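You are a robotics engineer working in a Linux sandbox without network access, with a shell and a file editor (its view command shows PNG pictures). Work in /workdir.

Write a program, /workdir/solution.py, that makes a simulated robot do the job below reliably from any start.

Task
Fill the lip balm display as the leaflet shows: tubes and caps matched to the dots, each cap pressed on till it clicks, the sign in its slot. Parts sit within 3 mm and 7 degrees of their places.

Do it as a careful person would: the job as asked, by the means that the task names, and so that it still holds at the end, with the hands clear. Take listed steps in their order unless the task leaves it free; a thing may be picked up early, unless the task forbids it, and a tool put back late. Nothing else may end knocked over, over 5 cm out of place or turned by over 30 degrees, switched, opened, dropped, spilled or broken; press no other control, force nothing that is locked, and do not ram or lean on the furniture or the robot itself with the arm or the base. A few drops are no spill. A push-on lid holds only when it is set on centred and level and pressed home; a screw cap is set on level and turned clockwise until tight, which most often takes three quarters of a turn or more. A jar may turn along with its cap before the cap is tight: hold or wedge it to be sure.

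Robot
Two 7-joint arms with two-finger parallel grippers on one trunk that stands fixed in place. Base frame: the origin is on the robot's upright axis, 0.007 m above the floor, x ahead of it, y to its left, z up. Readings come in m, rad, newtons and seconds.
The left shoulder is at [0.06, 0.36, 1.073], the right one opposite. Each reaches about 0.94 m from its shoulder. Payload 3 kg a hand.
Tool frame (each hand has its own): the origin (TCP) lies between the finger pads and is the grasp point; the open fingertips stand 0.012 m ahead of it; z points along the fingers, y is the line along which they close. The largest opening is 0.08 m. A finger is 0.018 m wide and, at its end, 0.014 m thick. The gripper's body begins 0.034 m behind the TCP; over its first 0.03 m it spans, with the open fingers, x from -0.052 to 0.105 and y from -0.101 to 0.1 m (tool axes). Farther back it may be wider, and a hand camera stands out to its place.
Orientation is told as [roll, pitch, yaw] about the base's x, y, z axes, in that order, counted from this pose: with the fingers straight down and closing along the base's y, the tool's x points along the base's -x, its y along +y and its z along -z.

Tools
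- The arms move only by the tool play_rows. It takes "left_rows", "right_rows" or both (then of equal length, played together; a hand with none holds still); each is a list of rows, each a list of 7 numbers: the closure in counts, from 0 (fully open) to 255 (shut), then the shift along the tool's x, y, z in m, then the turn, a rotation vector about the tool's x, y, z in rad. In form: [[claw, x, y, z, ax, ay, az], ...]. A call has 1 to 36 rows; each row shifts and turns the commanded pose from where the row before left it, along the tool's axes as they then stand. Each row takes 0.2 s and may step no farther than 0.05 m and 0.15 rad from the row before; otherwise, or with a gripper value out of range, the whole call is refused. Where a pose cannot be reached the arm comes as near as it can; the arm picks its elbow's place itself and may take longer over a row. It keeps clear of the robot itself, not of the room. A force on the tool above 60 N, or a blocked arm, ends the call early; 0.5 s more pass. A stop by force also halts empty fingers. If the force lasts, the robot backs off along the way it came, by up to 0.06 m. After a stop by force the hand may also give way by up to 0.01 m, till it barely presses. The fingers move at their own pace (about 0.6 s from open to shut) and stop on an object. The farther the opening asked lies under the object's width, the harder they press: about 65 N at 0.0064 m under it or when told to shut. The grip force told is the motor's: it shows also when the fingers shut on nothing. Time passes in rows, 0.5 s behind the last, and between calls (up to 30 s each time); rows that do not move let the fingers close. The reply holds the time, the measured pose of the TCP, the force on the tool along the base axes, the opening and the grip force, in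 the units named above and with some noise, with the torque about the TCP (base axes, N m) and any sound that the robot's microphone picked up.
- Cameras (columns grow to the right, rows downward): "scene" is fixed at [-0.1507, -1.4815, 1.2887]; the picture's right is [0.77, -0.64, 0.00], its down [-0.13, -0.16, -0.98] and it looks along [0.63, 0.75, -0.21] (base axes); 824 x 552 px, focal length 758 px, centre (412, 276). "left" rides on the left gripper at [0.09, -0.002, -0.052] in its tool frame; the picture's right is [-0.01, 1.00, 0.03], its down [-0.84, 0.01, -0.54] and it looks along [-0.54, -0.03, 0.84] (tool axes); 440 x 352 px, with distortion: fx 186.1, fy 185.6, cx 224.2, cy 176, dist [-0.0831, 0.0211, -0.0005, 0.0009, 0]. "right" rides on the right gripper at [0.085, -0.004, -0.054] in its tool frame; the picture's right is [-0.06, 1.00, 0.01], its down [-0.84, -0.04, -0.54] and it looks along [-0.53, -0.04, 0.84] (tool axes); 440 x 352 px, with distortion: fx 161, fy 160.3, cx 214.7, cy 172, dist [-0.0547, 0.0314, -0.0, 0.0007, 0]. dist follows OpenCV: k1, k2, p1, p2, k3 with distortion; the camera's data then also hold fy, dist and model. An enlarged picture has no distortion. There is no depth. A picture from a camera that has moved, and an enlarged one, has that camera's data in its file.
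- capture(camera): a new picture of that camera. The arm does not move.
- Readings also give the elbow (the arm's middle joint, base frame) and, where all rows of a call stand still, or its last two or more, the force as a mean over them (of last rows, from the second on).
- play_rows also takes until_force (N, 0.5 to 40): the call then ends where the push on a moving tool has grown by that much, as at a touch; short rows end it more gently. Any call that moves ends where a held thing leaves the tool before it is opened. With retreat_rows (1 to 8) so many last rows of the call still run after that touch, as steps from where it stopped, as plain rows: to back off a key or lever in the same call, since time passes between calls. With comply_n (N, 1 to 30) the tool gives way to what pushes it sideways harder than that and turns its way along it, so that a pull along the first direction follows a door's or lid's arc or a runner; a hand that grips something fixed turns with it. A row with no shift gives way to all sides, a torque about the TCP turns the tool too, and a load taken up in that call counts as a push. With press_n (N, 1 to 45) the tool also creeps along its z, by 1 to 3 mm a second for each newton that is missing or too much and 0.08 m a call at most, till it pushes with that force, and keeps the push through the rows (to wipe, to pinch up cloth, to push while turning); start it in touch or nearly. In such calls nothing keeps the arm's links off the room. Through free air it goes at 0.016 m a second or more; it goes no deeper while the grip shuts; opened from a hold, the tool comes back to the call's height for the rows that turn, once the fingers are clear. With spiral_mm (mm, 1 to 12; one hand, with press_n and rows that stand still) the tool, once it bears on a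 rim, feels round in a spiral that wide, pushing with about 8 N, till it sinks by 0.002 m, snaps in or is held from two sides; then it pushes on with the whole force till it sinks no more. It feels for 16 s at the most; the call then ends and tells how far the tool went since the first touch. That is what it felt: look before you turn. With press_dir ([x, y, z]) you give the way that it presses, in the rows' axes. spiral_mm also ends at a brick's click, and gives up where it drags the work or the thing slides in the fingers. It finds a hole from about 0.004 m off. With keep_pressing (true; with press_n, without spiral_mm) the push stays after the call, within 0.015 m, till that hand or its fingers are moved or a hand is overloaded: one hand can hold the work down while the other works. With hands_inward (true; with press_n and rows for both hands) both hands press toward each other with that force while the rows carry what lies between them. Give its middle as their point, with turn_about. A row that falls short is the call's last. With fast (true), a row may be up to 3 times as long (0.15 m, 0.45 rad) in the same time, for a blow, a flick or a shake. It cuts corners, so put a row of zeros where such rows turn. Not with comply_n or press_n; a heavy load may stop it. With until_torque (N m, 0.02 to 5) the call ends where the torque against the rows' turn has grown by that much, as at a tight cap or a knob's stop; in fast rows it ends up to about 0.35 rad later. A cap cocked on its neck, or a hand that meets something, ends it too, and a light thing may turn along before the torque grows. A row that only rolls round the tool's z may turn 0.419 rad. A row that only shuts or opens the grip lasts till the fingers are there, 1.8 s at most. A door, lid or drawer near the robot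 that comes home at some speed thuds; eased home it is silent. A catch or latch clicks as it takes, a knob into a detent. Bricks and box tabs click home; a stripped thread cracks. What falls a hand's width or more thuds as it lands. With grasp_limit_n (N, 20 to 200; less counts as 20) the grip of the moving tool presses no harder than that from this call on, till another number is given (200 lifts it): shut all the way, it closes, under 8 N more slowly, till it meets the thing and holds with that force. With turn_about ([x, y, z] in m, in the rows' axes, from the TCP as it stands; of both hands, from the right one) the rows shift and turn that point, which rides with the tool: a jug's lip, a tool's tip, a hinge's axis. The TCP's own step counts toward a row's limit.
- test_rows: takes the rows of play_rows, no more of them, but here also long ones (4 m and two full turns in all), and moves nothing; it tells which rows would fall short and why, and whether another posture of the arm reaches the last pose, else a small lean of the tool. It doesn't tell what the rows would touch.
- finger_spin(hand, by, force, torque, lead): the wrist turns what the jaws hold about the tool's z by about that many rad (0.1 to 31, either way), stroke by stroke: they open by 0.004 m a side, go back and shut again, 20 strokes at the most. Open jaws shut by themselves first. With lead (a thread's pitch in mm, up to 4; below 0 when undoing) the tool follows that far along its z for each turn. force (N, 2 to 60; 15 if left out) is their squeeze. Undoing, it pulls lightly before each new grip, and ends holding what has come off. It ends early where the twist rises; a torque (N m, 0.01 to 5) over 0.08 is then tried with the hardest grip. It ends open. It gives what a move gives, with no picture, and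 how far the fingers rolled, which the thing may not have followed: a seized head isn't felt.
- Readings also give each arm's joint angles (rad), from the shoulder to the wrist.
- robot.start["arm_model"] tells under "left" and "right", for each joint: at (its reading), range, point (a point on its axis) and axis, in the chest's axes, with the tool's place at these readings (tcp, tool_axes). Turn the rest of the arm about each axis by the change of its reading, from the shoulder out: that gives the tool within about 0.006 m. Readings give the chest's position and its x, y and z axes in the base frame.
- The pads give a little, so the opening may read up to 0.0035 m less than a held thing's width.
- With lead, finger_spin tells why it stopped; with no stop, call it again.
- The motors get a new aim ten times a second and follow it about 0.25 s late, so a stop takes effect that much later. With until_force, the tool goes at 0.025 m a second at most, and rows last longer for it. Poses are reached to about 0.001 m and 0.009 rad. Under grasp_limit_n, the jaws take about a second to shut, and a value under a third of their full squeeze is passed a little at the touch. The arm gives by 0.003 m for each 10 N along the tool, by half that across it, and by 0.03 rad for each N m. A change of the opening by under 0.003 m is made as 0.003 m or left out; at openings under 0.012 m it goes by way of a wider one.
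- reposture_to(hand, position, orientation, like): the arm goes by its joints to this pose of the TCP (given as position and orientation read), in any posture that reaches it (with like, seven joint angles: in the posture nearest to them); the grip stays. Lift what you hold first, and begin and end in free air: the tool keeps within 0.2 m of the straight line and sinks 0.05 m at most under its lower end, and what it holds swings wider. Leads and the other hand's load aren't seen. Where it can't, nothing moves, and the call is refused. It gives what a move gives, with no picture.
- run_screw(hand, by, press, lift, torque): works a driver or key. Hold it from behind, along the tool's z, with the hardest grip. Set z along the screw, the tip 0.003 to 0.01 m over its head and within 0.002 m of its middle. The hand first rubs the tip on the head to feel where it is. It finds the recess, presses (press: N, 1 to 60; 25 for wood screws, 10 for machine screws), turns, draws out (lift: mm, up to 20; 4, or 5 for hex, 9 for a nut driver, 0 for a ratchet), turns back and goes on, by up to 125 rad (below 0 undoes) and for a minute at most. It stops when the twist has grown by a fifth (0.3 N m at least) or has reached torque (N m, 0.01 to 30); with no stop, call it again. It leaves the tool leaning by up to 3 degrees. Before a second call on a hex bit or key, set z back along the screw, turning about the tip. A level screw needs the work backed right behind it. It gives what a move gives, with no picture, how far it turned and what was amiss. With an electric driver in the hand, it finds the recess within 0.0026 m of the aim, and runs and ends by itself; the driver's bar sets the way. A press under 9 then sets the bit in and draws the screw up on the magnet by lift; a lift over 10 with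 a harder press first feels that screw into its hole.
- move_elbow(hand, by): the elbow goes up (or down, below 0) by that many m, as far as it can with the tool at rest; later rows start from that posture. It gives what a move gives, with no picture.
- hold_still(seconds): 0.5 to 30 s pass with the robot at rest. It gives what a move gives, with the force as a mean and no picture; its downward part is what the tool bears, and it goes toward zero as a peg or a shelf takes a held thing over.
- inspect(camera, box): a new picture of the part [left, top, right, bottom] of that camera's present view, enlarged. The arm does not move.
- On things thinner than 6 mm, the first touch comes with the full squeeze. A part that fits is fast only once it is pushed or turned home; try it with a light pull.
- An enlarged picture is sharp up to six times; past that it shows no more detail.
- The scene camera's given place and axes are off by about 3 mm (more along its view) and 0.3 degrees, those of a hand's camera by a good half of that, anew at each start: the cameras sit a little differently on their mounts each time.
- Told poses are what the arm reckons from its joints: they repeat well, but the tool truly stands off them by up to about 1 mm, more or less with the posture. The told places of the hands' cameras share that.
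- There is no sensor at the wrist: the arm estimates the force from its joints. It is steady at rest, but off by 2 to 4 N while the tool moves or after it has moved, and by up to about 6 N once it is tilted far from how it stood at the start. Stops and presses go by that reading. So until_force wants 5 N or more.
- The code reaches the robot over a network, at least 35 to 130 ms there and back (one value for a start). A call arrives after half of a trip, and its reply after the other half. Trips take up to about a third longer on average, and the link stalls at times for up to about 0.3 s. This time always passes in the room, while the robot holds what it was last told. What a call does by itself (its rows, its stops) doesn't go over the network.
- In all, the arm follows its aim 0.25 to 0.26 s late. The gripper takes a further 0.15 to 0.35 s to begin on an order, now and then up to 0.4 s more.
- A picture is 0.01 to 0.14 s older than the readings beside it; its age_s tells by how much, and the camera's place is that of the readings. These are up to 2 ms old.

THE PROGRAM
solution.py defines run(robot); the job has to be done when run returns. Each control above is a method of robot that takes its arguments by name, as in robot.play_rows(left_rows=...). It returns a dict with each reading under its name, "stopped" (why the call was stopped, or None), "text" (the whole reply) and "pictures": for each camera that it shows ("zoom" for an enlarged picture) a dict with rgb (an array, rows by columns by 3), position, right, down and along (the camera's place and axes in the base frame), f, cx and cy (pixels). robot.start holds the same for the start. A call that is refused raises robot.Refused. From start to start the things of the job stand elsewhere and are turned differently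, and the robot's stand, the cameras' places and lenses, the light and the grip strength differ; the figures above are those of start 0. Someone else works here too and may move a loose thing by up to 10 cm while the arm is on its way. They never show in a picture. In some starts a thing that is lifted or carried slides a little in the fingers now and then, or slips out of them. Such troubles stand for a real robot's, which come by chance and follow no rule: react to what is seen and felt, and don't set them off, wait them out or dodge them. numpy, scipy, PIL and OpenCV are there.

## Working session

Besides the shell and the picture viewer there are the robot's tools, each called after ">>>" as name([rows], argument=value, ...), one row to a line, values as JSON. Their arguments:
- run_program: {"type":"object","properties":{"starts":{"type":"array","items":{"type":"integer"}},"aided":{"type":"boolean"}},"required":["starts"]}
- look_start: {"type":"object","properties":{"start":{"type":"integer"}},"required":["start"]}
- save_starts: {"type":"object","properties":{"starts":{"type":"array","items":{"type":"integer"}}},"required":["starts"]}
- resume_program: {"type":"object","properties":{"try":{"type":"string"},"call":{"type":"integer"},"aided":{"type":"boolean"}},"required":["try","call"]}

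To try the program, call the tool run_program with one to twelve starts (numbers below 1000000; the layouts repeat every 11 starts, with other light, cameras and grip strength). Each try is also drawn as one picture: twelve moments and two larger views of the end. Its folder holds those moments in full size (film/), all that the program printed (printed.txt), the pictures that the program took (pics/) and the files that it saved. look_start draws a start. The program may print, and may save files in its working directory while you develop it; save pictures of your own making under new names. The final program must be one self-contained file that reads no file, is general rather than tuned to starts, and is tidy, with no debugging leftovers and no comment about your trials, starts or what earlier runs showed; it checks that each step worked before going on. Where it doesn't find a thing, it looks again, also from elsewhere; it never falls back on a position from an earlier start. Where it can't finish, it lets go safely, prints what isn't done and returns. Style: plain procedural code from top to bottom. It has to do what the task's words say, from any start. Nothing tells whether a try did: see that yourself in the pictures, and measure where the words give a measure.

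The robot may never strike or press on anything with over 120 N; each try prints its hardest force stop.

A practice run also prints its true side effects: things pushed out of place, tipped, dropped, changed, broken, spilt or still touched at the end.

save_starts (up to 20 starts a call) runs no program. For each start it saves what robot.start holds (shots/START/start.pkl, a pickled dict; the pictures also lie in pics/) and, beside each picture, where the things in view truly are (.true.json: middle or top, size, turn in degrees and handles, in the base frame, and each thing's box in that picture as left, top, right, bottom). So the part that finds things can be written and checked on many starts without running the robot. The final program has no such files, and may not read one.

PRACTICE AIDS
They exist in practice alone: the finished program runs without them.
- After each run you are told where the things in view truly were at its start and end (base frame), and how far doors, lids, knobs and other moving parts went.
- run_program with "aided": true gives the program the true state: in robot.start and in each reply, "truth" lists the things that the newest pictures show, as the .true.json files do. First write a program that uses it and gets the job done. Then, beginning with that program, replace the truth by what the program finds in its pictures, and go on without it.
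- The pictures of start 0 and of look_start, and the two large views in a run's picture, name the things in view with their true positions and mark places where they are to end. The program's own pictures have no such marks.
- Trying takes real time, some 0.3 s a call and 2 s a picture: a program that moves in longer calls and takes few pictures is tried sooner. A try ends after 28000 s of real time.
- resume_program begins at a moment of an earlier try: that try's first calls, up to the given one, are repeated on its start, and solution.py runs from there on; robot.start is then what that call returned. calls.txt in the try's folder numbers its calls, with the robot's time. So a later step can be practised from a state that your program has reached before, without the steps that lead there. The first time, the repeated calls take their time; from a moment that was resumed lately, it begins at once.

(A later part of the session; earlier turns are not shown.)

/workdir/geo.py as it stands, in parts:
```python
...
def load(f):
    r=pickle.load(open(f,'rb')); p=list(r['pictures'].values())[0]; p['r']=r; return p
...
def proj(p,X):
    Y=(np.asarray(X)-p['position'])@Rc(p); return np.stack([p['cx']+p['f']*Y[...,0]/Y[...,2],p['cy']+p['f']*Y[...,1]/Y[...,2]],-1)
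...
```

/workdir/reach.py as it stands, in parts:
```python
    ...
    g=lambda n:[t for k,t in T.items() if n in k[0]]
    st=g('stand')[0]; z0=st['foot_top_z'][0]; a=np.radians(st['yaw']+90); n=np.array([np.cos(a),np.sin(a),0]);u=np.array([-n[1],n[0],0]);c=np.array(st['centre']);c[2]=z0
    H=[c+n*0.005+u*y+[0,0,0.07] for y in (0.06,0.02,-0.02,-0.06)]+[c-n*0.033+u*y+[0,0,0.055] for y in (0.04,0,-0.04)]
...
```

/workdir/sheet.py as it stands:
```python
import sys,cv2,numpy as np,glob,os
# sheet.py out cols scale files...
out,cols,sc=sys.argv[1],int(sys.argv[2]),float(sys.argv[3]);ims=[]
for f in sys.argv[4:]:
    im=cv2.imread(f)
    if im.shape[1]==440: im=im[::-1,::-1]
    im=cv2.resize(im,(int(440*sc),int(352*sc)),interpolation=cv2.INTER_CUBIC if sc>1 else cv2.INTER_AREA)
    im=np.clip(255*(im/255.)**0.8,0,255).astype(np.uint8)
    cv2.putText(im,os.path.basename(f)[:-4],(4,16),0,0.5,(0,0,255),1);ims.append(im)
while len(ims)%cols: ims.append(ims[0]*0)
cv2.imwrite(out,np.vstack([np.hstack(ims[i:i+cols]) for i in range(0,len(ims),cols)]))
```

>>> run_program(starts=[0,2,3,4,5,6,7,8,9,10,12,16], aided=true)

```text
start 0: the program ran to its end; ended at 9 s after 18 calls; force stops 0; side effects: none; picture: runs/006_start0/film.png
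truly, at the start (base frame, m): lip balm display stand middle [0.767, -0.03, 0.771], turned -112.0 degrees; open lip balm tube middle [0.774, 0.243, 0.773], turned -137.0 degrees; open lip balm tube middle [0.762, 0.142, 0.773], turned -21.0 degrees; open lip balm tube middle [0.752, 0.208, 0.773], turned -92.0 degrees; open lip balm tube middle [0.822, 0.182, 0.773], turned -41.0 degrees; open lip balm tube middle [0.851, 0.199, 0.773], turned 37.0 degrees; open lip balm tube middle [0.821, 0.138, 0.773], turned 179.0 degrees; open lip balm tube middle [0.846, 0.289, 0.773], turned -151.0 degrees; header sign middle [0.831, -0.288, 0.785], turned 85.0 degrees; lip balm cap middle [0.778, -0.326, 0.752], turned -119.0 degrees; lip balm cap middle [0.763, -0.206, 0.752], turned -35.0 degrees; lip balm cap middle [0.713, -0.217, 0.752], turned 14.0 degrees; lip balm cap middle [0.74, -0.354, 0.752], turned -17.0 degrees; lip balm cap middle [0.777, -0.243, 0.752], turned 148.0 degrees; lip balm cap middle [0.698, -0.308, 0.752], turned -150.0 degrees; lip balm cap middle [0.693, -0.27, 0.752], turned -51.0 degrees
truly, at the end (base frame, m): lip balm display stand middle [0.767, -0.03, 0.771], turned -112.0 degrees; open lip balm tube middle [0.774, 0.243, 0.773], turned -137.0 degrees; open lip balm tube middle [0.762, 0.142, 0.773], turned -21.0 degrees; open lip balm tube middle [0.752, 0.208, 0.773], turned -92.0 degrees; open lip balm tube middle [0.822, 0.182, 0.773], turned -41.0 degrees; open lip balm tube middle [0.851, 0.199, 0.773], turned 37.0 degrees; open lip balm tube middle [0.821, 0.138, 0.773], turned 179.0 degrees; open lip balm tube middle [0.846, 0.289, 0.773], turned -151.0 degrees; header sign middle [0.831, -0.288, 0.785], turned 85.0 degrees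; lip balm cap middle [0.778, -0.326, 0.752], turned -119.0 degrees; lip balm cap middle [0.763, -0.206, 0.752], turned -35.0 degrees; lip balm cap middle [0.713, -0.217, 0.752], turned 14.0 degrees; lip balm cap middle [0.74, -0.354, 0.752], turned -17.0 degrees; lip balm cap middle [0.777, -0.243, 0.752], turned 148.0 degrees; lip balm cap middle [0.698, -0.308, 0.752], turned -150.0 degrees; lip balm cap middle [0.693, -0.27, 0.752], turned -51.0 degrees

start 2: the program ran to its end; ended at 10 s after 18 calls; force stops 0; side effects: none; picture: runs/006_start2/film.png
truly, at the start (base frame, m): lip balm display stand middle [0.781, -0.065, 0.779], turned -86.0 degrees; open lip balm tube middle [0.83, 0.206, 0.781], turned 36.0 degrees; open lip balm tube middle [0.777, 0.201, 0.781], turned 22.0 degrees; open lip balm tube middle [0.752, 0.128, 0.781], turned -92.0 degrees; open lip balm tube middle [0.762, 0.245, 0.781], turned 90.0 degrees; open lip balm tube middle [0.836, 0.166, 0.781], turned -56.0 degrees; open lip balm tube middle [0.872, 0.232, 0.781], turned 47.0 degrees; open lip balm tube middle [0.841, 0.095, 0.781], turned 68.0 degrees; header sign middle [0.871, -0.317, 0.793], turned 85.0 degrees; lip balm cap middle [0.804, -0.244, 0.759], turned -143.0 degrees; lip balm cap middle [0.784, -0.379, 0.759], turned 60.0 degrees; lip balm cap middle [0.734, -0.29, 0.759], turned 77.0 degrees; lip balm cap middle [0.79, -0.289, 0.759], turned 2.0 degrees; lip balm cap middle [0.762, -0.337, 0.759], turned 62.0 degrees; lip balm cap middle [0.76, -0.252, 0.759], turned 116.0 degrees; lip balm cap middle [0.814, -0.33, 0.759], turned -159.0 degrees
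truly, at the end (base frame, m): lip balm display stand middle [0.781, -0.065, 0.779], turned -86.0 degrees; open lip balm tube middle [0.83, 0.206, 0.781], turned 36.0 degrees; open lip balm tube middle [0.777, 0.201, 0.781], turned 22.0 degrees; open lip balm tube middle [0.752, 0.128, 0.781], turned -92.0 degrees; open lip balm tube middle [0.762, 0.245, 0.781], turned 90.0 degrees; open lip balm tube middle [0.836, 0.166, 0.781], turned -56.0 degrees; open lip balm tube middle [0.872, 0.232, 0.781], turned 47.0 degrees; open lip balm tube middle [0.841, 0.095, 0.781], turned 68.0 degrees; header sign middle [0.871, -0.317, 0.793], turned 85.0 degrees; lip balm cap middle [0.804, -0.244, 0.759], turned -143.0 degrees; lip balm cap middle [0.784, -0.379, 0.759], turned 60.0 degrees; lip balm cap middle [0.734, -0.29, 0.759], turned 77.0 degrees; lip balm cap middle [0.79, -0.289, 0.759], turned 2.0 degrees; lip balm cap middle [0.762, -0.337, 0.759], turned 62.0 degrees; lip balm cap middle [0.76, -0.252, 0.759], turned 116.0 degrees; lip balm cap middle [0.814, -0.33, 0.759], turned -159.0 degrees

start 3: the program ran to its end; ended at 10 s after 18 calls; force stops 0; side effects: none; picture: runs/006_start3/film.png
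truly, at the start (base frame, m): lip balm display stand middle [0.766, 0.146, 0.768], turned -104.0 degrees; open lip balm tube middle [0.812, 0.296, 0.77], turned -9.0 degrees; open lip balm tube middle [0.797, 0.347, 0.77], turned -14.0 degrees; open lip balm tube middle [0.758, 0.278, 0.77], turned -57.0 degrees; open lip balm tube middle [0.796, 0.375, 0.77], turned 63.0 degrees; open lip balm tube middle [0.716, 0.385, 0.77], turned -31.0 degrees; open lip balm tube middle [0.73, 0.328, 0.77], turned 132.0 degrees; open lip balm tube middle [0.793, 0.423, 0.77], turned -102.0 degrees; header sign middle [0.866, -0.101, 0.781], turned 105.0 degrees; lip balm cap middle [0.749, -0.086, 0.75], turned -110.0 degrees; lip balm cap middle [0.838, -0.078, 0.75], turned 151.0 degrees; lip balm cap middle [0.827, -0.112, 0.75], turned -169.0 degrees; lip balm cap middle [0.825, -0.033, 0.75], turned -74.0 degrees; lip balm cap middle [0.755, -0.155, 0.75], turned 165.0 degrees; lip balm cap middle [0.83, -0.15, 0.75], turned 38.0 degrees; lip balm cap middle [0.742, -0.056, 0.75], turned 103.0 degrees
truly, at the end (base frame, m): lip balm display stand middle [0.766, 0.146, 0.768], turned -104.0 degrees; open lip balm tube middle [0.812, 0.296, 0.77], turned -9.0 degrees; open lip balm tube middle [0.797, 0.347, 0.77], turned -14.0 degrees; open lip balm tube middle [0.758, 0.278, 0.77], turned -57.0 degrees; open lip balm tube middle [0.796, 0.375, 0.77], turned 63.0 degrees; open lip balm tube middle [0.716, 0.385, 0.77], turned -31.0 degrees; open lip balm tube middle [0.73, 0.328, 0.77], turned 132.0 degrees; open lip balm tube middle [0.793, 0.423, 0.77], turned -102.0 degrees; header sign middle [0.866, -0.101, 0.781], turned 105.0 degrees; lip balm cap middle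 [0.749, -0.086, 0.75], turned -110.0 degrees; lip balm cap middle [0.838, -0.078, 0.75], turned 151.0 degrees; lip balm cap middle [0.827, -0.112, 0.75], turned -169.0 degrees; lip balm cap middle [0.825, -0.033, 0.75], turned -74.0 degrees; lip balm cap middle [0.755, -0.155, 0.75], turned 165.0 degrees; lip balm cap middle [0.83, -0.15, 0.75], turned 38.0 degrees; lip balm cap middle [0.742, -0.056, 0.75], turned 103.0 degrees

start 4: the program ran to its end; ended at 10 s after 18 calls; force stops 0; side effects: none; picture: runs/006_start4/film.png
truly, at the start (base frame, m): lip balm display stand middle [0.789, -0.059, 0.768], turned -88.0 degrees; open lip balm tube middle [0.775, 0.138, 0.77], turned 13.0 degrees; open lip balm tube middle [0.836, 0.194, 0.77], turned -87.0 degrees; open lip balm tube middle [0.835, 0.128, 0.77], turned 104.0 degrees; open lip balm tube middle [0.791, 0.224, 0.77], turned 121.0 degrees; open lip balm tube middle [0.826, 0.099, 0.77], turned -141.0 degrees; open lip balm tube middle [0.846, 0.243, 0.77], turned 126.0 degrees; open lip balm tube middle [0.747, 0.11, 0.77], turned 33.0 degrees; header sign middle [0.851, -0.303, 0.781], turned 84.0 degrees; lip balm cap middle [0.784, -0.276, 0.75], turned 54.0 degrees; lip balm cap middle [0.774, -0.344, 0.75], turned -77.0 degrees; lip balm cap middle [0.73, -0.301, 0.75], turned -96.0 degrees; lip balm cap middle [0.737, -0.222, 0.75], turned -64.0 degrees; lip balm cap middle [0.724, -0.357, 0.75], turned 82.0 degrees; lip balm cap middle [0.783, -0.385, 0.75], turned 115.0 degrees; lip balm cap middle [0.807, -0.226, 0.75], turned 74.0 degrees
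truly, at the end (base frame, m): lip balm display stand middle [0.789, -0.059, 0.768], turned -88.0 degrees; open lip balm tube middle [0.775, 0.138, 0.77], turned 13.0 degrees; open lip balm tube middle [0.836, 0.194, 0.77], turned -87.0 degrees; open lip balm tube middle [0.835, 0.128, 0.77], turned 104.0 degrees; open lip balm tube middle [0.791, 0.224, 0.77], turned 121.0 degrees; open lip balm tube middle [0.826, 0.099, 0.77], turned -141.0 degrees; open lip balm tube middle [0.846, 0.243, 0.77], turned 126.0 degrees; open lip balm tube middle [0.747, 0.11, 0.77], turned 33.0 degrees; header sign middle [0.851, -0.303, 0.781], turned 84.0 degrees; lip balm cap middle [0.784, -0.276, 0.75], turned 54.0 degrees; lip balm cap middle [0.774, -0.344, 0.75], turned -77.0 degrees; lip balm cap middle [0.73, -0.301, 0.75], turned -96.0 degrees; lip balm cap middle [0.737, -0.222, 0.75], turned -64.0 degrees; lip balm cap middle [0.724, -0.357, 0.75], turned 82.0 degrees; lip balm cap middle [0.783, -0.385, 0.75], turned 115.0 degrees; lip balm cap middle [0.807, -0.226, 0.75], turned 74.0 degrees

start 5: the program ran to its end; ended at 10 s after 18 calls; force stops 0; side effects: none; picture: runs/006_start5/film.png
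truly, at the start (base frame, m): lip balm display stand middle [0.806, 0.038, 0.778], turned -108.0 degrees; open lip balm tube middle [0.803, 0.224, 0.781], turned 100.0 degrees; open lip balm tube middle [0.753, 0.185, 0.781], turned -32.0 degrees; open lip balm tube middle [0.806, 0.336, 0.781], turned 117.0 degrees; open lip balm tube middle [0.823, 0.18, 0.781], turned 97.0 degrees; open lip balm tube middle [0.744, 0.255, 0.781], turned 178.0 degrees; open lip balm tube middle [0.826, 0.277, 0.781], turned -143.0 degrees; open lip balm tube middle [0.765, 0.303, 0.781], turned -157.0 degrees; header sign middle [0.865, -0.219, 0.792], turned 90.0 degrees; lip balm cap middle [0.793, -0.163, 0.76], turned -117.0 degrees; lip balm cap middle [0.821, -0.142, 0.76], turned 30.0 degrees; lip balm cap middle [0.801, -0.25, 0.76], turned -165.0 degrees; lip balm cap middle [0.746, -0.15, 0.76], turned -77.0 degrees; lip balm cap middle [0.727, -0.203, 0.76], turned -132.0 degrees; lip balm cap middle [0.82, -0.297, 0.76], turned 11.0 degrees; lip balm cap middle [0.756, -0.264, 0.76], turned -61.0 degrees
truly, at the end (base frame, m): lip balm display stand middle [0.806, 0.038, 0.778], turned -108.0 degrees; open lip balm tube middle [0.803, 0.224, 0.781], turned 100.0 degrees; open lip balm tube middle [0.753, 0.185, 0.781], turned -32.0 degrees; open lip balm tube middle [0.806, 0.336, 0.781], turned 117.0 degrees; open lip balm tube middle [0.823, 0.18, 0.781], turned 97.0 degrees; open lip balm tube middle [0.744, 0.255, 0.781], turned 178.0 degrees; open lip balm tube middle [0.826, 0.277, 0.781], turned -143.0 degrees; open lip balm tube middle [0.765, 0.303, 0.781], turned -157.0 degrees; header sign middle [0.865, -0.219, 0.792], turned 90.0 degrees; lip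 balm cap middle [0.793, -0.163, 0.76], turned -117.0 degrees; lip balm cap middle [0.821, -0.142, 0.76], turned 30.0 degrees; lip balm cap middle [0.801, -0.25, 0.76], turned -165.0 degrees; lip balm cap middle [0.746, -0.15, 0.76], turned -77.0 degrees; lip balm cap middle [0.727, -0.203, 0.76], turned -132.0 degrees; lip balm cap middle [0.82, -0.297, 0.76], turned 11.0 degrees; lip balm cap middle [0.756, -0.264, 0.76], turned -61.0 degrees

start 6: the program ran to its end; ended at 10 s after 18 calls; force stops 0; side effects: none; picture: runs/006_start6/film.png
truly, at the start (base frame, m): lip balm display stand middle [0.785, 0.104, 0.767], turned -103.0 degrees; open lip balm tube middle [0.808, 0.308, 0.77], turned -42.0 degrees; open lip balm tube middle [0.805, 0.412, 0.77], turned 148.0 degrees; open lip balm tube middle [0.729, 0.369, 0.77], turned 146.0 degrees; open lip balm tube middle [0.801, 0.278, 0.77], turned -171.0 degrees; open lip balm tube middle [0.73, 0.318, 0.77], turned -125.0 degrees; open lip balm tube middle [0.734, 0.42, 0.77], turned -43.0 degrees; open lip balm tube middle [0.775, 0.385, 0.77], turned 174.0 degrees; header sign middle [0.887, -0.112, 0.781], turned 93.0 degrees; lip balm cap middle [0.825, -0.069, 0.748], turned -64.0 degrees; lip balm cap middle [0.753, -0.18, 0.748], turned -54.0 degrees; lip balm cap middle [0.779, -0.103, 0.748], turned 154.0 degrees; lip balm cap middle [0.803, -0.04, 0.748], turned 104.0 degrees; lip balm cap middle [0.751, -0.061, 0.748], turned 144.0 degrees; lip balm cap middle [0.812, -0.178, 0.748], turned -101.0 degrees; lip balm cap middle [0.806, -0.125, 0.748], turned -167.0 degrees
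truly, at the end (base frame, m): lip balm display stand middle [0.785, 0.104, 0.767], turned -103.0 degrees; open lip balm tube middle [0.808, 0.308, 0.77], turned -42.0 degrees; open lip balm tube middle [0.805, 0.412, 0.77], turned 148.0 degrees; open lip balm tube middle [0.729, 0.369, 0.77], turned 146.0 degrees; open lip balm tube middle [0.801, 0.278, 0.77], turned -171.0 degrees; open lip balm tube middle [0.73, 0.318, 0.77], turned -125.0 degrees; open lip balm tube middle [0.734, 0.42, 0.77], turned -43.0 degrees; open lip balm tube middle [0.775, 0.385, 0.77], turned 174.0 degrees; header sign middle [0.887, -0.112, 0.781], turned 93.0 degrees; lip balm cap middle [0.825, -0.069, 0.748], turned -64.0 degrees; lip balm cap middle [0.753, -0.18, 0.748], turned -54.0 degrees; lip balm cap middle [0.779, -0.103, 0.748], turned 154.0 degrees; lip balm cap middle [0.803, -0.04, 0.748], turned 104.0 degrees; lip balm cap middle [0.751, -0.061, 0.748], turned 144.0 degrees; lip balm cap middle [0.812, -0.178, 0.748], turned -101.0 degrees; lip balm cap middle [0.806, -0.125, 0.748], turned -167.0 degrees

start 7: the program ran to its end; ended at 10 s after 18 calls; force stops 0; side effects: none; picture: runs/006_start7/film.png
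truly, at the start (base frame, m): lip balm display stand middle [0.779, -0.002, 0.771], turned -77.0 degrees; open lip balm tube middle [0.77, 0.301, 0.773], turned 19.0 degrees; open lip balm tube middle [0.832, 0.223, 0.773], turned 135.0 degrees; open lip balm tube middle [0.816, 0.263, 0.773], turned -124.0 degrees; open lip balm tube middle [0.769, 0.25, 0.773], turned -51.0 degrees; open lip balm tube middle [0.763, 0.222, 0.773], turned 151.0 degrees; open lip balm tube middle [0.83, 0.172, 0.773], turned 88.0 degrees; open lip balm tube middle [0.817, 0.306, 0.773], turned 150.0 degrees; header sign middle [0.881, -0.231, 0.785], turned 88.0 degrees; lip balm cap middle [0.725, -0.225, 0.752], turned -6.0 degrees; lip balm cap middle [0.723, -0.276, 0.752], turned -68.0 degrees; lip balm cap middle [0.75, -0.15, 0.752], turned -78.0 degrees; lip balm cap middle [0.796, -0.292, 0.752], turned 21.0 degrees; lip balm cap middle [0.813, -0.269, 0.752], turned 102.0 degrees; lip balm cap middle [0.806, -0.15, 0.752], turned -61.0 degrees; lip balm cap middle [0.8, -0.19, 0.752], turned -128.0 degrees
truly, at the end (base frame, m): lip balm display stand middle [0.779, -0.002, 0.771], turned -77.0 degrees; open lip balm tube middle [0.77, 0.301, 0.773], turned 19.0 degrees; open lip balm tube middle [0.832, 0.223, 0.773], turned 135.0 degrees; open lip balm tube middle [0.816, 0.263, 0.773], turned -124.0 degrees; open lip balm tube middle [0.769, 0.25, 0.773], turned -51.0 degrees; open lip balm tube middle [0.763, 0.222, 0.773], turned 151.0 degrees; open lip balm tube middle [0.83, 0.172, 0.773], turned 88.0 degrees; open lip balm tube middle [0.817, 0.306, 0.773], turned 150.0 degrees; header sign middle [0.881, -0.231, 0.785], turned 88.0 degrees; lip balm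 cap middle [0.725, -0.225, 0.752], turned -6.0 degrees; lip balm cap middle [0.723, -0.276, 0.752], turned -68.0 degrees; lip balm cap middle [0.75, -0.15, 0.752], turned -78.0 degrees; lip balm cap middle [0.796, -0.292, 0.752], turned 21.0 degrees; lip balm cap middle [0.813, -0.269, 0.752], turned 102.0 degrees; lip balm cap middle [0.806, -0.15, 0.752], turned -61.0 degrees; lip balm cap middle [0.8, -0.19, 0.752], turned -128.0 degrees

start 8: the program ran to its end; ended at 10 s after 18 calls; force stops 0; side effects: none; picture: runs/006_start8/film.png
truly, at the start (base frame, m): lip balm display stand middle [0.806, 0.076, 0.766], turned -69.0 degrees; open lip balm tube middle [0.74, 0.222, 0.769], turned -2.0 degrees; open lip balm tube middle [0.805, 0.33, 0.769], turned -77.0 degrees; open lip balm tube middle [0.77, 0.25, 0.769], turned 163.0 degrees; open lip balm tube middle [0.813, 0.267, 0.769], turned 147.0 degrees; open lip balm tube middle [0.8, 0.209, 0.769], turned 143.0 degrees; open lip balm tube middle [0.82, 0.298, 0.769], turned -81.0 degrees; open lip balm tube middle [0.778, 0.302, 0.769], turned -102.0 degrees; header sign middle [0.904, -0.167, 0.78], turned 93.0 degrees; lip balm cap middle [0.76, -0.21, 0.748], turned 176.0 degrees; lip balm cap middle [0.819, -0.114, 0.748], turned 91.0 degrees; lip balm cap middle [0.837, -0.27, 0.748], turned 179.0 degrees; lip balm cap middle [0.802, -0.196, 0.748], turned -119.0 degrees; lip balm cap middle [0.75, -0.171, 0.748], turned -117.0 degrees; lip balm cap middle [0.823, -0.169, 0.748], turned -154.0 degrees; lip balm cap middle [0.754, -0.133, 0.748], turned 101.0 degrees
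truly, at the end (base frame, m): lip balm display stand middle [0.806, 0.076, 0.766], turned -69.0 degrees; open lip balm tube middle [0.74, 0.222, 0.769], turned -2.0 degrees; open lip balm tube middle [0.805, 0.33, 0.769], turned -77.0 degrees; open lip balm tube middle [0.77, 0.25, 0.769], turned 163.0 degrees; open lip balm tube middle [0.813, 0.267, 0.769], turned 147.0 degrees; open lip balm tube middle [0.8, 0.209, 0.769], turned 143.0 degrees; open lip balm tube middle [0.82, 0.298, 0.769], turned -81.0 degrees; open lip balm tube middle [0.778, 0.302, 0.769], turned -102.0 degrees; header sign middle [0.904, -0.167, 0.78], turned 93.0 degrees; lip balm cap middle [0.76, -0.21, 0.748], turned 176.0 degrees; lip balm cap middle [0.819, -0.114, 0.748], turned 91.0 degrees; lip balm cap middle [0.837, -0.27, 0.748], turned 179.0 degrees; lip balm cap middle [0.802, -0.196, 0.748], turned -119.0 degrees; lip balm cap middle [0.75, -0.171, 0.748], turned -117.0 degrees; lip balm cap middle [0.823, -0.169, 0.748], turned -154.0 degrees; lip balm cap middle [0.754, -0.133, 0.748], turned 101.0 degrees

start 9: the program ran to its end; ended at 10 s after 18 calls; force stops 0; side effects: none; picture: runs/006_start9/film.png
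truly, at the start (base frame, m): lip balm display stand middle [0.779, -0.052, 0.782], turned -107.0 degrees; open lip balm tube middle [0.823, 0.117, 0.785], turned 73.0 degrees; open lip balm tube middle [0.763, 0.122, 0.785], turned 154.0 degrees; open lip balm tube middle [0.835, 0.266, 0.785], turned 154.0 degrees; open lip balm tube middle [0.813, 0.24, 0.785], turned -121.0 degrees; open lip balm tube middle [0.767, 0.267, 0.785], turned 63.0 degrees; open lip balm tube middle [0.767, 0.196, 0.785], turned -86.0 degrees; open lip balm tube middle [0.839, 0.15, 0.785], turned -178.0 degrees; header sign middle [0.838, -0.284, 0.796], turned 80.0 degrees; lip balm cap middle [0.707, -0.257, 0.763], turned -56.0 degrees; lip balm cap middle [0.796, -0.34, 0.763], turned -27.0 degrees; lip balm cap middle [0.727, -0.3, 0.763], turned -110.0 degrees; lip balm cap middle [0.777, -0.196, 0.763], turned -134.0 degrees; lip balm cap middle [0.798, -0.259, 0.763], turned 153.0 degrees; lip balm cap middle [0.766, -0.301, 0.763], turned 96.0 degrees; lip balm cap middle [0.722, -0.204, 0.763], turned -75.0 degrees
truly, at the end (base frame, m): lip balm display stand middle [0.779, -0.052, 0.782], turned -107.0 degrees; open lip balm tube middle [0.823, 0.117, 0.785], turned 73.0 degrees; open lip balm tube middle [0.763, 0.122, 0.785], turned 154.0 degrees; open lip balm tube middle [0.835, 0.266, 0.785], turned 154.0 degrees; open lip balm tube middle [0.813, 0.24, 0.785], turned -121.0 degrees; open lip balm tube middle [0.767, 0.267, 0.785], turned 63.0 degrees; open lip balm tube middle [0.767, 0.196, 0.785], turned -86.0 degrees; open lip balm tube middle [0.839, 0.15, 0.785], turned -178.0 degrees; header sign middle [0.838, -0.284, 0.796], turned 80.0 degrees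; lip balm cap middle [0.707, -0.257, 0.763], turned -56.0 degrees; lip balm cap middle [0.796, -0.34, 0.763], turned -27.0 degrees; lip balm cap middle [0.727, -0.3, 0.763], turned -110.0 degrees; lip balm cap middle [0.777, -0.196, 0.763], turned -134.0 degrees; lip balm cap middle [0.798, -0.259, 0.763], turned 153.0 degrees; lip balm cap middle [0.766, -0.301, 0.763], turned 96.0 degrees; lip balm cap middle [0.722, -0.204, 0.763], turned -75.0 degrees

start 10: the program ran to its end; ended at 10 s after 18 calls; force stops 0; side effects: none; picture: runs/006_start10/film.png
truly, at the start (base frame, m): lip balm display stand middle [0.777, 0.019, 0.777], turned -93.0 degrees; open lip balm tube middle [0.769, 0.311, 0.779], turned -154.0 degrees; open lip balm tube middle [0.834, 0.335, 0.779], turned 172.0 degrees; open lip balm tube middle [0.822, 0.212, 0.779], turned 94.0 degrees; open lip balm tube middle [0.747, 0.257, 0.779], turned -43.0 degrees; open lip balm tube middle [0.744, 0.222, 0.779], turned -17.0 degrees; open lip balm tube middle [0.831, 0.26, 0.779], turned -1.0 degrees; open lip balm tube middle [0.806, 0.181, 0.779], turned -158.0 degrees; header sign middle [0.897, -0.224, 0.791], turned 91.0 degrees; lip balm cap middle [0.802, -0.211, 0.757], turned 132.0 degrees; lip balm cap middle [0.738, -0.256, 0.757], turned -71.0 degrees; lip balm cap middle [0.802, -0.267, 0.757], turned 45.0 degrees; lip balm cap middle [0.733, -0.165, 0.757], turned 13.0 degrees; lip balm cap middle [0.808, -0.296, 0.757], turned 85.0 degrees; lip balm cap middle [0.801, -0.166, 0.757], turned -36.0 degrees; lip balm cap middle [0.747, -0.214, 0.757], turned -36.0 degrees
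truly, at the end (base frame, m): lip balm display stand middle [0.777, 0.019, 0.777], turned -93.0 degrees; open lip balm tube middle [0.769, 0.311, 0.779], turned -154.0 degrees; open lip balm tube middle [0.834, 0.335, 0.779], turned 172.0 degrees; open lip balm tube middle [0.822, 0.212, 0.779], turned 94.0 degrees; open lip balm tube middle [0.747, 0.257, 0.779], turned -43.0 degrees; open lip balm tube middle [0.744, 0.222, 0.779], turned -17.0 degrees; open lip balm tube middle [0.831, 0.26, 0.779], turned -1.0 degrees; open lip balm tube middle [0.806, 0.181, 0.779], turned -158.0 degrees; header sign middle [0.897, -0.224, 0.791], turned 91.0 degrees; lip balm cap middle [0.802, -0.211, 0.757], turned 132.0 degrees; lip balm cap middle [0.738, -0.256, 0.757], turned -71.0 degrees; lip balm cap middle [0.802, -0.267, 0.757], turned 45.0 degrees; lip balm cap middle [0.733, -0.165, 0.757], turned 13.0 degrees; lip balm cap middle [0.808, -0.296, 0.757], turned 85.0 degrees; lip balm cap middle [0.801, -0.166, 0.757], turned -36.0 degrees; lip balm cap middle [0.747, -0.214, 0.757], turned -36.0 degrees

start 12: the program ran to its end; ended at 10 s after 18 calls; force stops 0; side effects: none; picture: runs/006_start12/film.png
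truly, at the start (base frame, m): lip balm display stand middle [0.787, -0.038, 0.786], turned -98.0 degrees; open lip balm tube middle [0.794, 0.173, 0.789], turned 98.0 degrees; open lip balm tube middle [0.839, 0.159, 0.789], turned -33.0 degrees; open lip balm tube middle [0.757, 0.13, 0.789], turned 79.0 degrees; open lip balm tube middle [0.818, 0.133, 0.789], turned 124.0 degrees; open lip balm tube middle [0.829, 0.278, 0.789], turned -45.0 degrees; open lip balm tube middle [0.846, 0.188, 0.789], turned 54.0 degrees; open lip balm tube middle [0.782, 0.236, 0.789], turned -155.0 degrees; header sign middle [0.872, -0.28, 0.8], turned 86.0 degrees; lip balm cap middle [0.733, -0.292, 0.768], turned -12.0 degrees; lip balm cap middle [0.793, -0.263, 0.768], turned 147.0 degrees; lip balm cap middle [0.815, -0.284, 0.768], turned -39.0 degrees; lip balm cap middle [0.801, -0.33, 0.768], turned -44.0 degrees; lip balm cap middle [0.812, -0.215, 0.768], turned 47.0 degrees; lip balm cap middle [0.741, -0.205, 0.768], turned -52.0 degrees; lip balm cap middle [0.751, -0.337, 0.768], turned 105.0 degrees
truly, at the end (base frame, m): lip balm display stand middle [0.787, -0.038, 0.786], turned -98.0 degrees; open lip balm tube middle [0.794, 0.173, 0.789], turned 98.0 degrees; open lip balm tube middle [0.839, 0.159, 0.789], turned -33.0 degrees; open lip balm tube middle [0.757, 0.13, 0.789], turned 79.0 degrees; open lip balm tube middle [0.818, 0.133, 0.789], turned 124.0 degrees; open lip balm tube middle [0.829, 0.278, 0.789], turned -45.0 degrees; open lip balm tube middle [0.846, 0.188, 0.789], turned 54.0 degrees; open lip balm tube middle [0.782, 0.236, 0.789], turned -155.0 degrees; header sign middle [0.872, -0.28, 0.8], turned 86.0 degrees; lip balm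 cap middle [0.733, -0.292, 0.768], turned -12.0 degrees; lip balm cap middle [0.793, -0.263, 0.768], turned 147.0 degrees; lip balm cap middle [0.815, -0.284, 0.768], turned -39.0 degrees; lip balm cap middle [0.801, -0.33, 0.768], turned -44.0 degrees; lip balm cap middle [0.812, -0.215, 0.768], turned 47.0 degrees; lip balm cap middle [0.741, -0.205, 0.768], turned -52.0 degrees; lip balm cap middle [0.751, -0.337, 0.768], turned 105.0 degrees

start 16: the program ran to its end; ended at 11 s after 18 calls; force stops 0; side effects: none; picture: runs/006_start16/film.png
truly, at the start (base frame, m): lip balm display stand middle [0.806, 0.038, 0.778], turned -108.0 degrees; open lip balm tube middle [0.803, 0.223, 0.781], turned 99.0 degrees; open lip balm tube middle [0.753, 0.185, 0.781], turned -32.0 degrees; open lip balm tube middle [0.806, 0.336, 0.781], turned 117.0 degrees; open lip balm tube middle [0.824, 0.18, 0.781], turned 97.0 degrees; open lip balm tube middle [0.744, 0.255, 0.781], turned 178.0 degrees; open lip balm tube middle [0.826, 0.277, 0.781], turned -143.0 degrees; open lip balm tube middle [0.766, 0.303, 0.781], turned -157.0 degrees; header sign middle [0.865, -0.219, 0.792], turned 90.0 degrees; lip balm cap middle [0.793, -0.163, 0.76], turned -117.0 degrees; lip balm cap middle [0.821, -0.142, 0.76], turned 30.0 degrees; lip balm cap middle [0.801, -0.25, 0.76], turned -165.0 degrees; lip balm cap middle [0.746, -0.151, 0.76], turned -77.0 degrees; lip balm cap middle [0.727, -0.203, 0.76], turned -132.0 degrees; lip balm cap middle [0.82, -0.297, 0.76], turned 11.0 degrees; lip balm cap middle [0.756, -0.264, 0.76], turned -61.0 degrees
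truly, at the end (base frame, m): lip balm display stand middle [0.806, 0.038, 0.778], turned -108.0 degrees; open lip balm tube middle [0.803, 0.223, 0.781], turned 99.0 degrees; open lip balm tube middle [0.753, 0.185, 0.781], turned -32.0 degrees; open lip balm tube middle [0.806, 0.336, 0.781], turned 117.0 degrees; open lip balm tube middle [0.824, 0.18, 0.781], turned 97.0 degrees; open lip balm tube middle [0.744, 0.255, 0.781], turned 178.0 degrees; open lip balm tube middle [0.826, 0.277, 0.781], turned -143.0 degrees; open lip balm tube middle [0.766, 0.303, 0.781], turned -157.0 degrees; header sign middle [0.865, -0.219, 0.792], turned 90.0 degrees; lip balm cap middle [0.793, -0.163, 0.76], turned -117.0 degrees; lip balm cap middle [0.821, -0.142, 0.76], turned 30.0 degrees; lip balm cap middle [0.801, -0.25, 0.76], turned -165.0 degrees; lip balm cap middle [0.746, -0.151, 0.76], turned -77.0 degrees; lip balm cap middle [0.727, -0.203, 0.76], turned -132.0 degrees; lip balm cap middle [0.82, -0.297, 0.76], turned 11.0 degrees; lip balm cap middle [0.756, -0.264, 0.76], turned -61.0 degrees
```

```bash
cd /workdir; python3 sheet.py v/a.png 4 1.0 runs/006_start{0,3,6,16}/{pad_left,wide_left,tubes_a,caps_a}_zoom.png
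```

```text
(no output)
```

View /workdir/v/a.png

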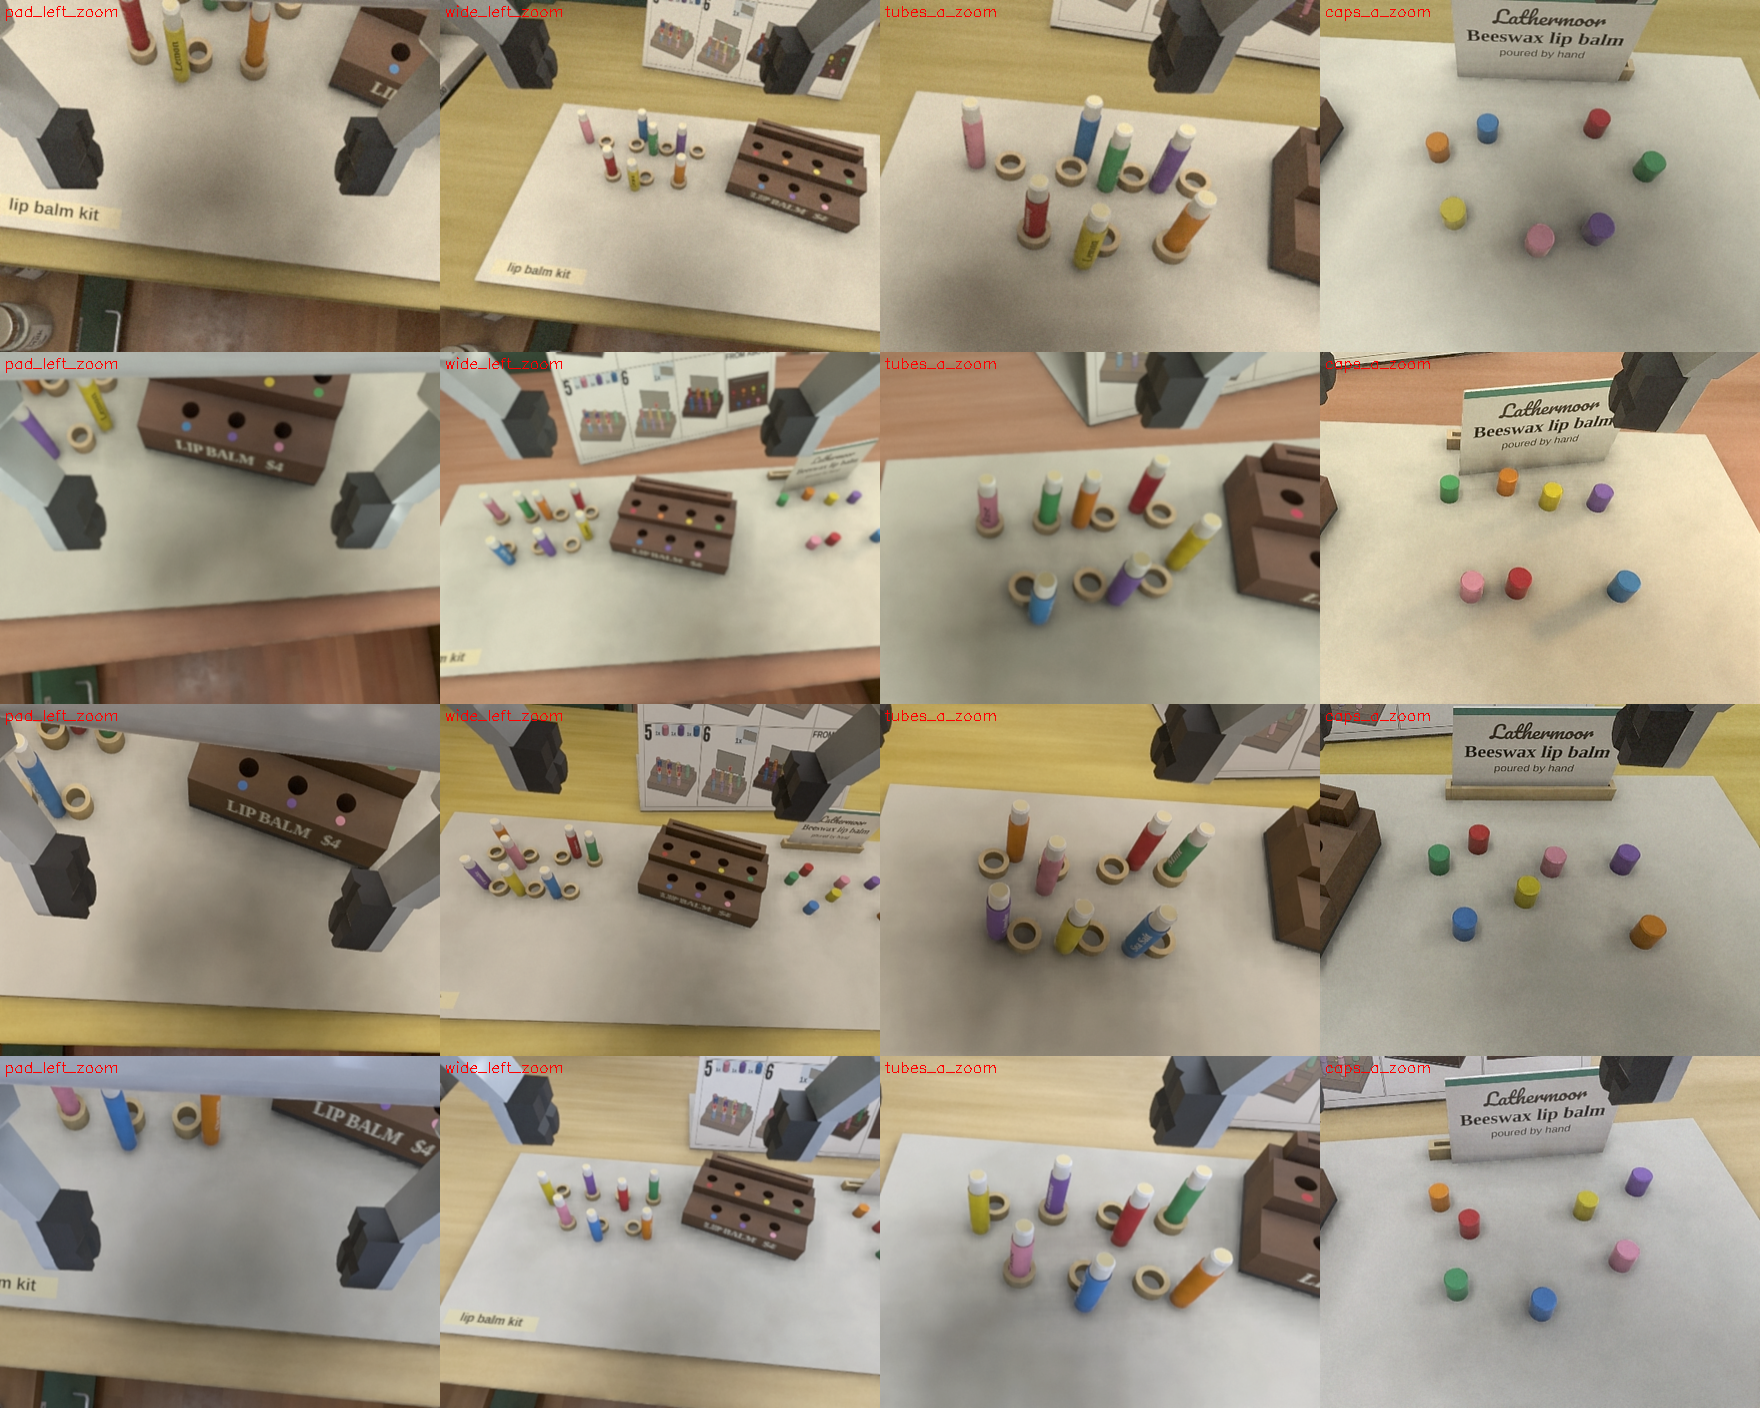

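```bash
cd /workdir
cat >> geo.py <<'E'
import json
def truth(s):
    T={}
    for c in ['scene','left','right']:
        for t in json.load(open(f'shots/{s}/pics/000_{c}.true.json'))['things']: T[(t['name'],tuple(t['centre']))]=t
    return lambda n:[t for k,t in T.items() if n in k[0]]
STARTS=[0,2,3,4,5,6,7,8,9,10,12,16]
E
python3 - <<'E'
from geo import *
for a,b in [('runs/005_start1/a2.pkl','runs/005_start1/a3.pkl'),('runs/003_start1/s3.pkl','runs/003_start1/s4.pkl'),('runs/003_start1/t1.pkl','runs/003_start1/t2.pkl'),('runs/006_start2/caps_b.pkl','runs/006_start2/sign.pkl')]:
    A,B=load(a),load(b); print(A['rgb'].shape,B['rgb'].shape,A['f'],B['f'],np.round(A['position']-B['position'],4),A['along']-B['along'])
    s=A['f']/B['f']; g=lambda p:cv2.cvtColor(p['rgb'],cv2.COLOR_RGB2GRAY).astype(np.float32)
    M=np.array([[s,0,A['cx']-s*B['cx']],[0,s,A['cy']-s*B['cy']]],np.float32)
    W=cv2.warpAffine(g(A),M,B['rgb'].shape[1::-1],flags=cv2.INTER_CUBIC|cv2.WARP_INVERSE_MAP)
    m=cv2.erode((W>0).astype(np.uint8),np.ones((9,9)))
    _,T=cv2.findTransformECC(cv2.GaussianBlur(g(B),(0,0),2),cv2.GaussianBlur(W,(0,0),2),np.eye(2,3,dtype=np.float32),cv2.MOTION_TRANSLATION,(3,100,1e-6),m,1)
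    print('shift',T[:,2],'expected for half-pixel convention',0.5-0.5/s)
import matplotlib; matplotlib.use('Agg')
E
python3 - <<'E'
from geo import *
im=np.full((520,1440,3),255,np.uint8)
def hs(c):
    h,s,v=cv2.cvtColor(np.float32([[c]]),cv2.COLOR_RGB2HSV)[0,0]; return h,s,v
def put(c,kind):
    h,s,v=hs(c); p=(int(((h+60)%360)*4),int(510-s*500)); col=tuple(int(x) for x in (np.array(c)/max(c)*220)[::-1])
    if kind=='tube': cv2.circle(im,p,3,col,-1)
    elif kind=='cap': cv2.circle(im,p,4,col,1)
    elif kind=='dot': cv2.drawMarker(im,p,col,cv2.MARKER_SQUARE,7)
    else: cv2.putText(im,kind,(p[0]-3,p[1]+3),0,0.35,(0,0,0),1)
for s in STARTS:
    g=truth(s); d=f'runs/006_start{s}/'; z0=g('stand')[0]['foot_top_z'][0]
    for h,names,kind in [('left',['tubes_a','tubes_b'],'tube'),('right',['caps_a','caps_b'],'cap')]:
        w=np.median(load(d+f'pad_{h}.pkl')['rgb'][120:200,150:290].reshape(-1,3),0); w=w/w.mean()
        def smp(p,X,r=2):
            u,v=np.round(proj(p,X)).astype(int)
            return np.median(p['rgb'][v-r:v+r+1,u-r:u+r+1].reshape(-1,3),0)/w if 3<u<436 and 3<v<347 else None
        for n in names:
            p=load(d+n+'.pkl')
            for t in g(kind):
                for dz in ((0.0,) if kind=='tube' else (-0.008,0.009)):
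                    c=smp(p,np.array(t['centre'])+[0,0,dz])
                    if c is not None: put(c,kind)
        p=load(d+f'stand_{h}.pkl'); st=g('stand')[0]; k=st['size'][0]/0.18; a=np.radians(st['yaw']+90); n=np.array([np.cos(a),np.sin(a),0]);u=np.array([-n[1],n[0],0]);c0=np.array(st['centre']);c0[2]=z0
        for x,y,z in [(-6,66,43),(-6,22,43),(-6,-22,43),(-6,-66,43),(-50,44,28),(-50,0,28),(-50,-44,28)]:
            c=smp(p,c0+(n*x+u*y+[0,0,z])*k/1e3,1)
            if c is not None: put(c,'dot')
        for X in ([10,0,43],[-35,22,28],[-60,-75,15]):
            c=smp(p,c0+(n*X[0]+u*X[1]+[0,0,X[2]])*k/1e3)
            if c is not None: put(c,'w')
        p=load(d+f'wide_{h}.pkl')
        c=smp(p,[0.97,c0[1]+(0.25 if h=='left' else -0.42),z0]); 
        if c is not None: put(c,'T')
        for X in ([0.68,c0[1]+(0.25 if h=='left' else -0.3),z0],[0.67,c0[1],z0]):
            c=smp(p,X)
            if c is not None: put(c,'m')
for h in range(-60,300,15): cv2.putText(im,str(h%360),((h+60)*4,518),0,0.35,(0,0,0),1); cv2.line(im,((h+60)*4,500),((h+60)*4,508),(0,0,0))
for s in range(11): cv2.putText(im,str(s/10),(0,510-s*50),0,0.35,(0,0,0),1)
cv2.imwrite('v/a.png',im)
E
```

```text
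(351, 440, 3) (351, 440, 3) 460.6 1009.8 [ 0.     -0.0001 -0.0001] [0. 0. 0.]
shift [-0.09637    -0.12324911] expected for half-pixel convention -0.5961788970907511
(351, 440, 3) (351, 440, 3) 403.4 1124.9 [-0.0001  0.      0.    ] [-0.0001  0.0002  0.    ]
shift [ 0.8633932  -0.12831846] expected for half-pixel convention -0.8942736737729302
(351, 440, 3) (351, 440, 3) 819.8 963.2 [ 0.0001 -0.0007 -0.0008] [-0.0006  0.0002 -0.0006]
shift [1.2562606 2.2203646] expected for half-pixel convention -0.08746035618443526
(351, 440, 3) (351, 440, 3) 332.9 558.4 [ 0.     -0.0001  0.    ] [0. 0. 0.]
shift [ 0.01210935 -0.16830403] expected for half-pixel convention -0.3386902973866026Traceback (most recent call last):
  File "<stdin>", line 10, in <module>
ModuleNotFoundError: No module named 'matplotlib'
```

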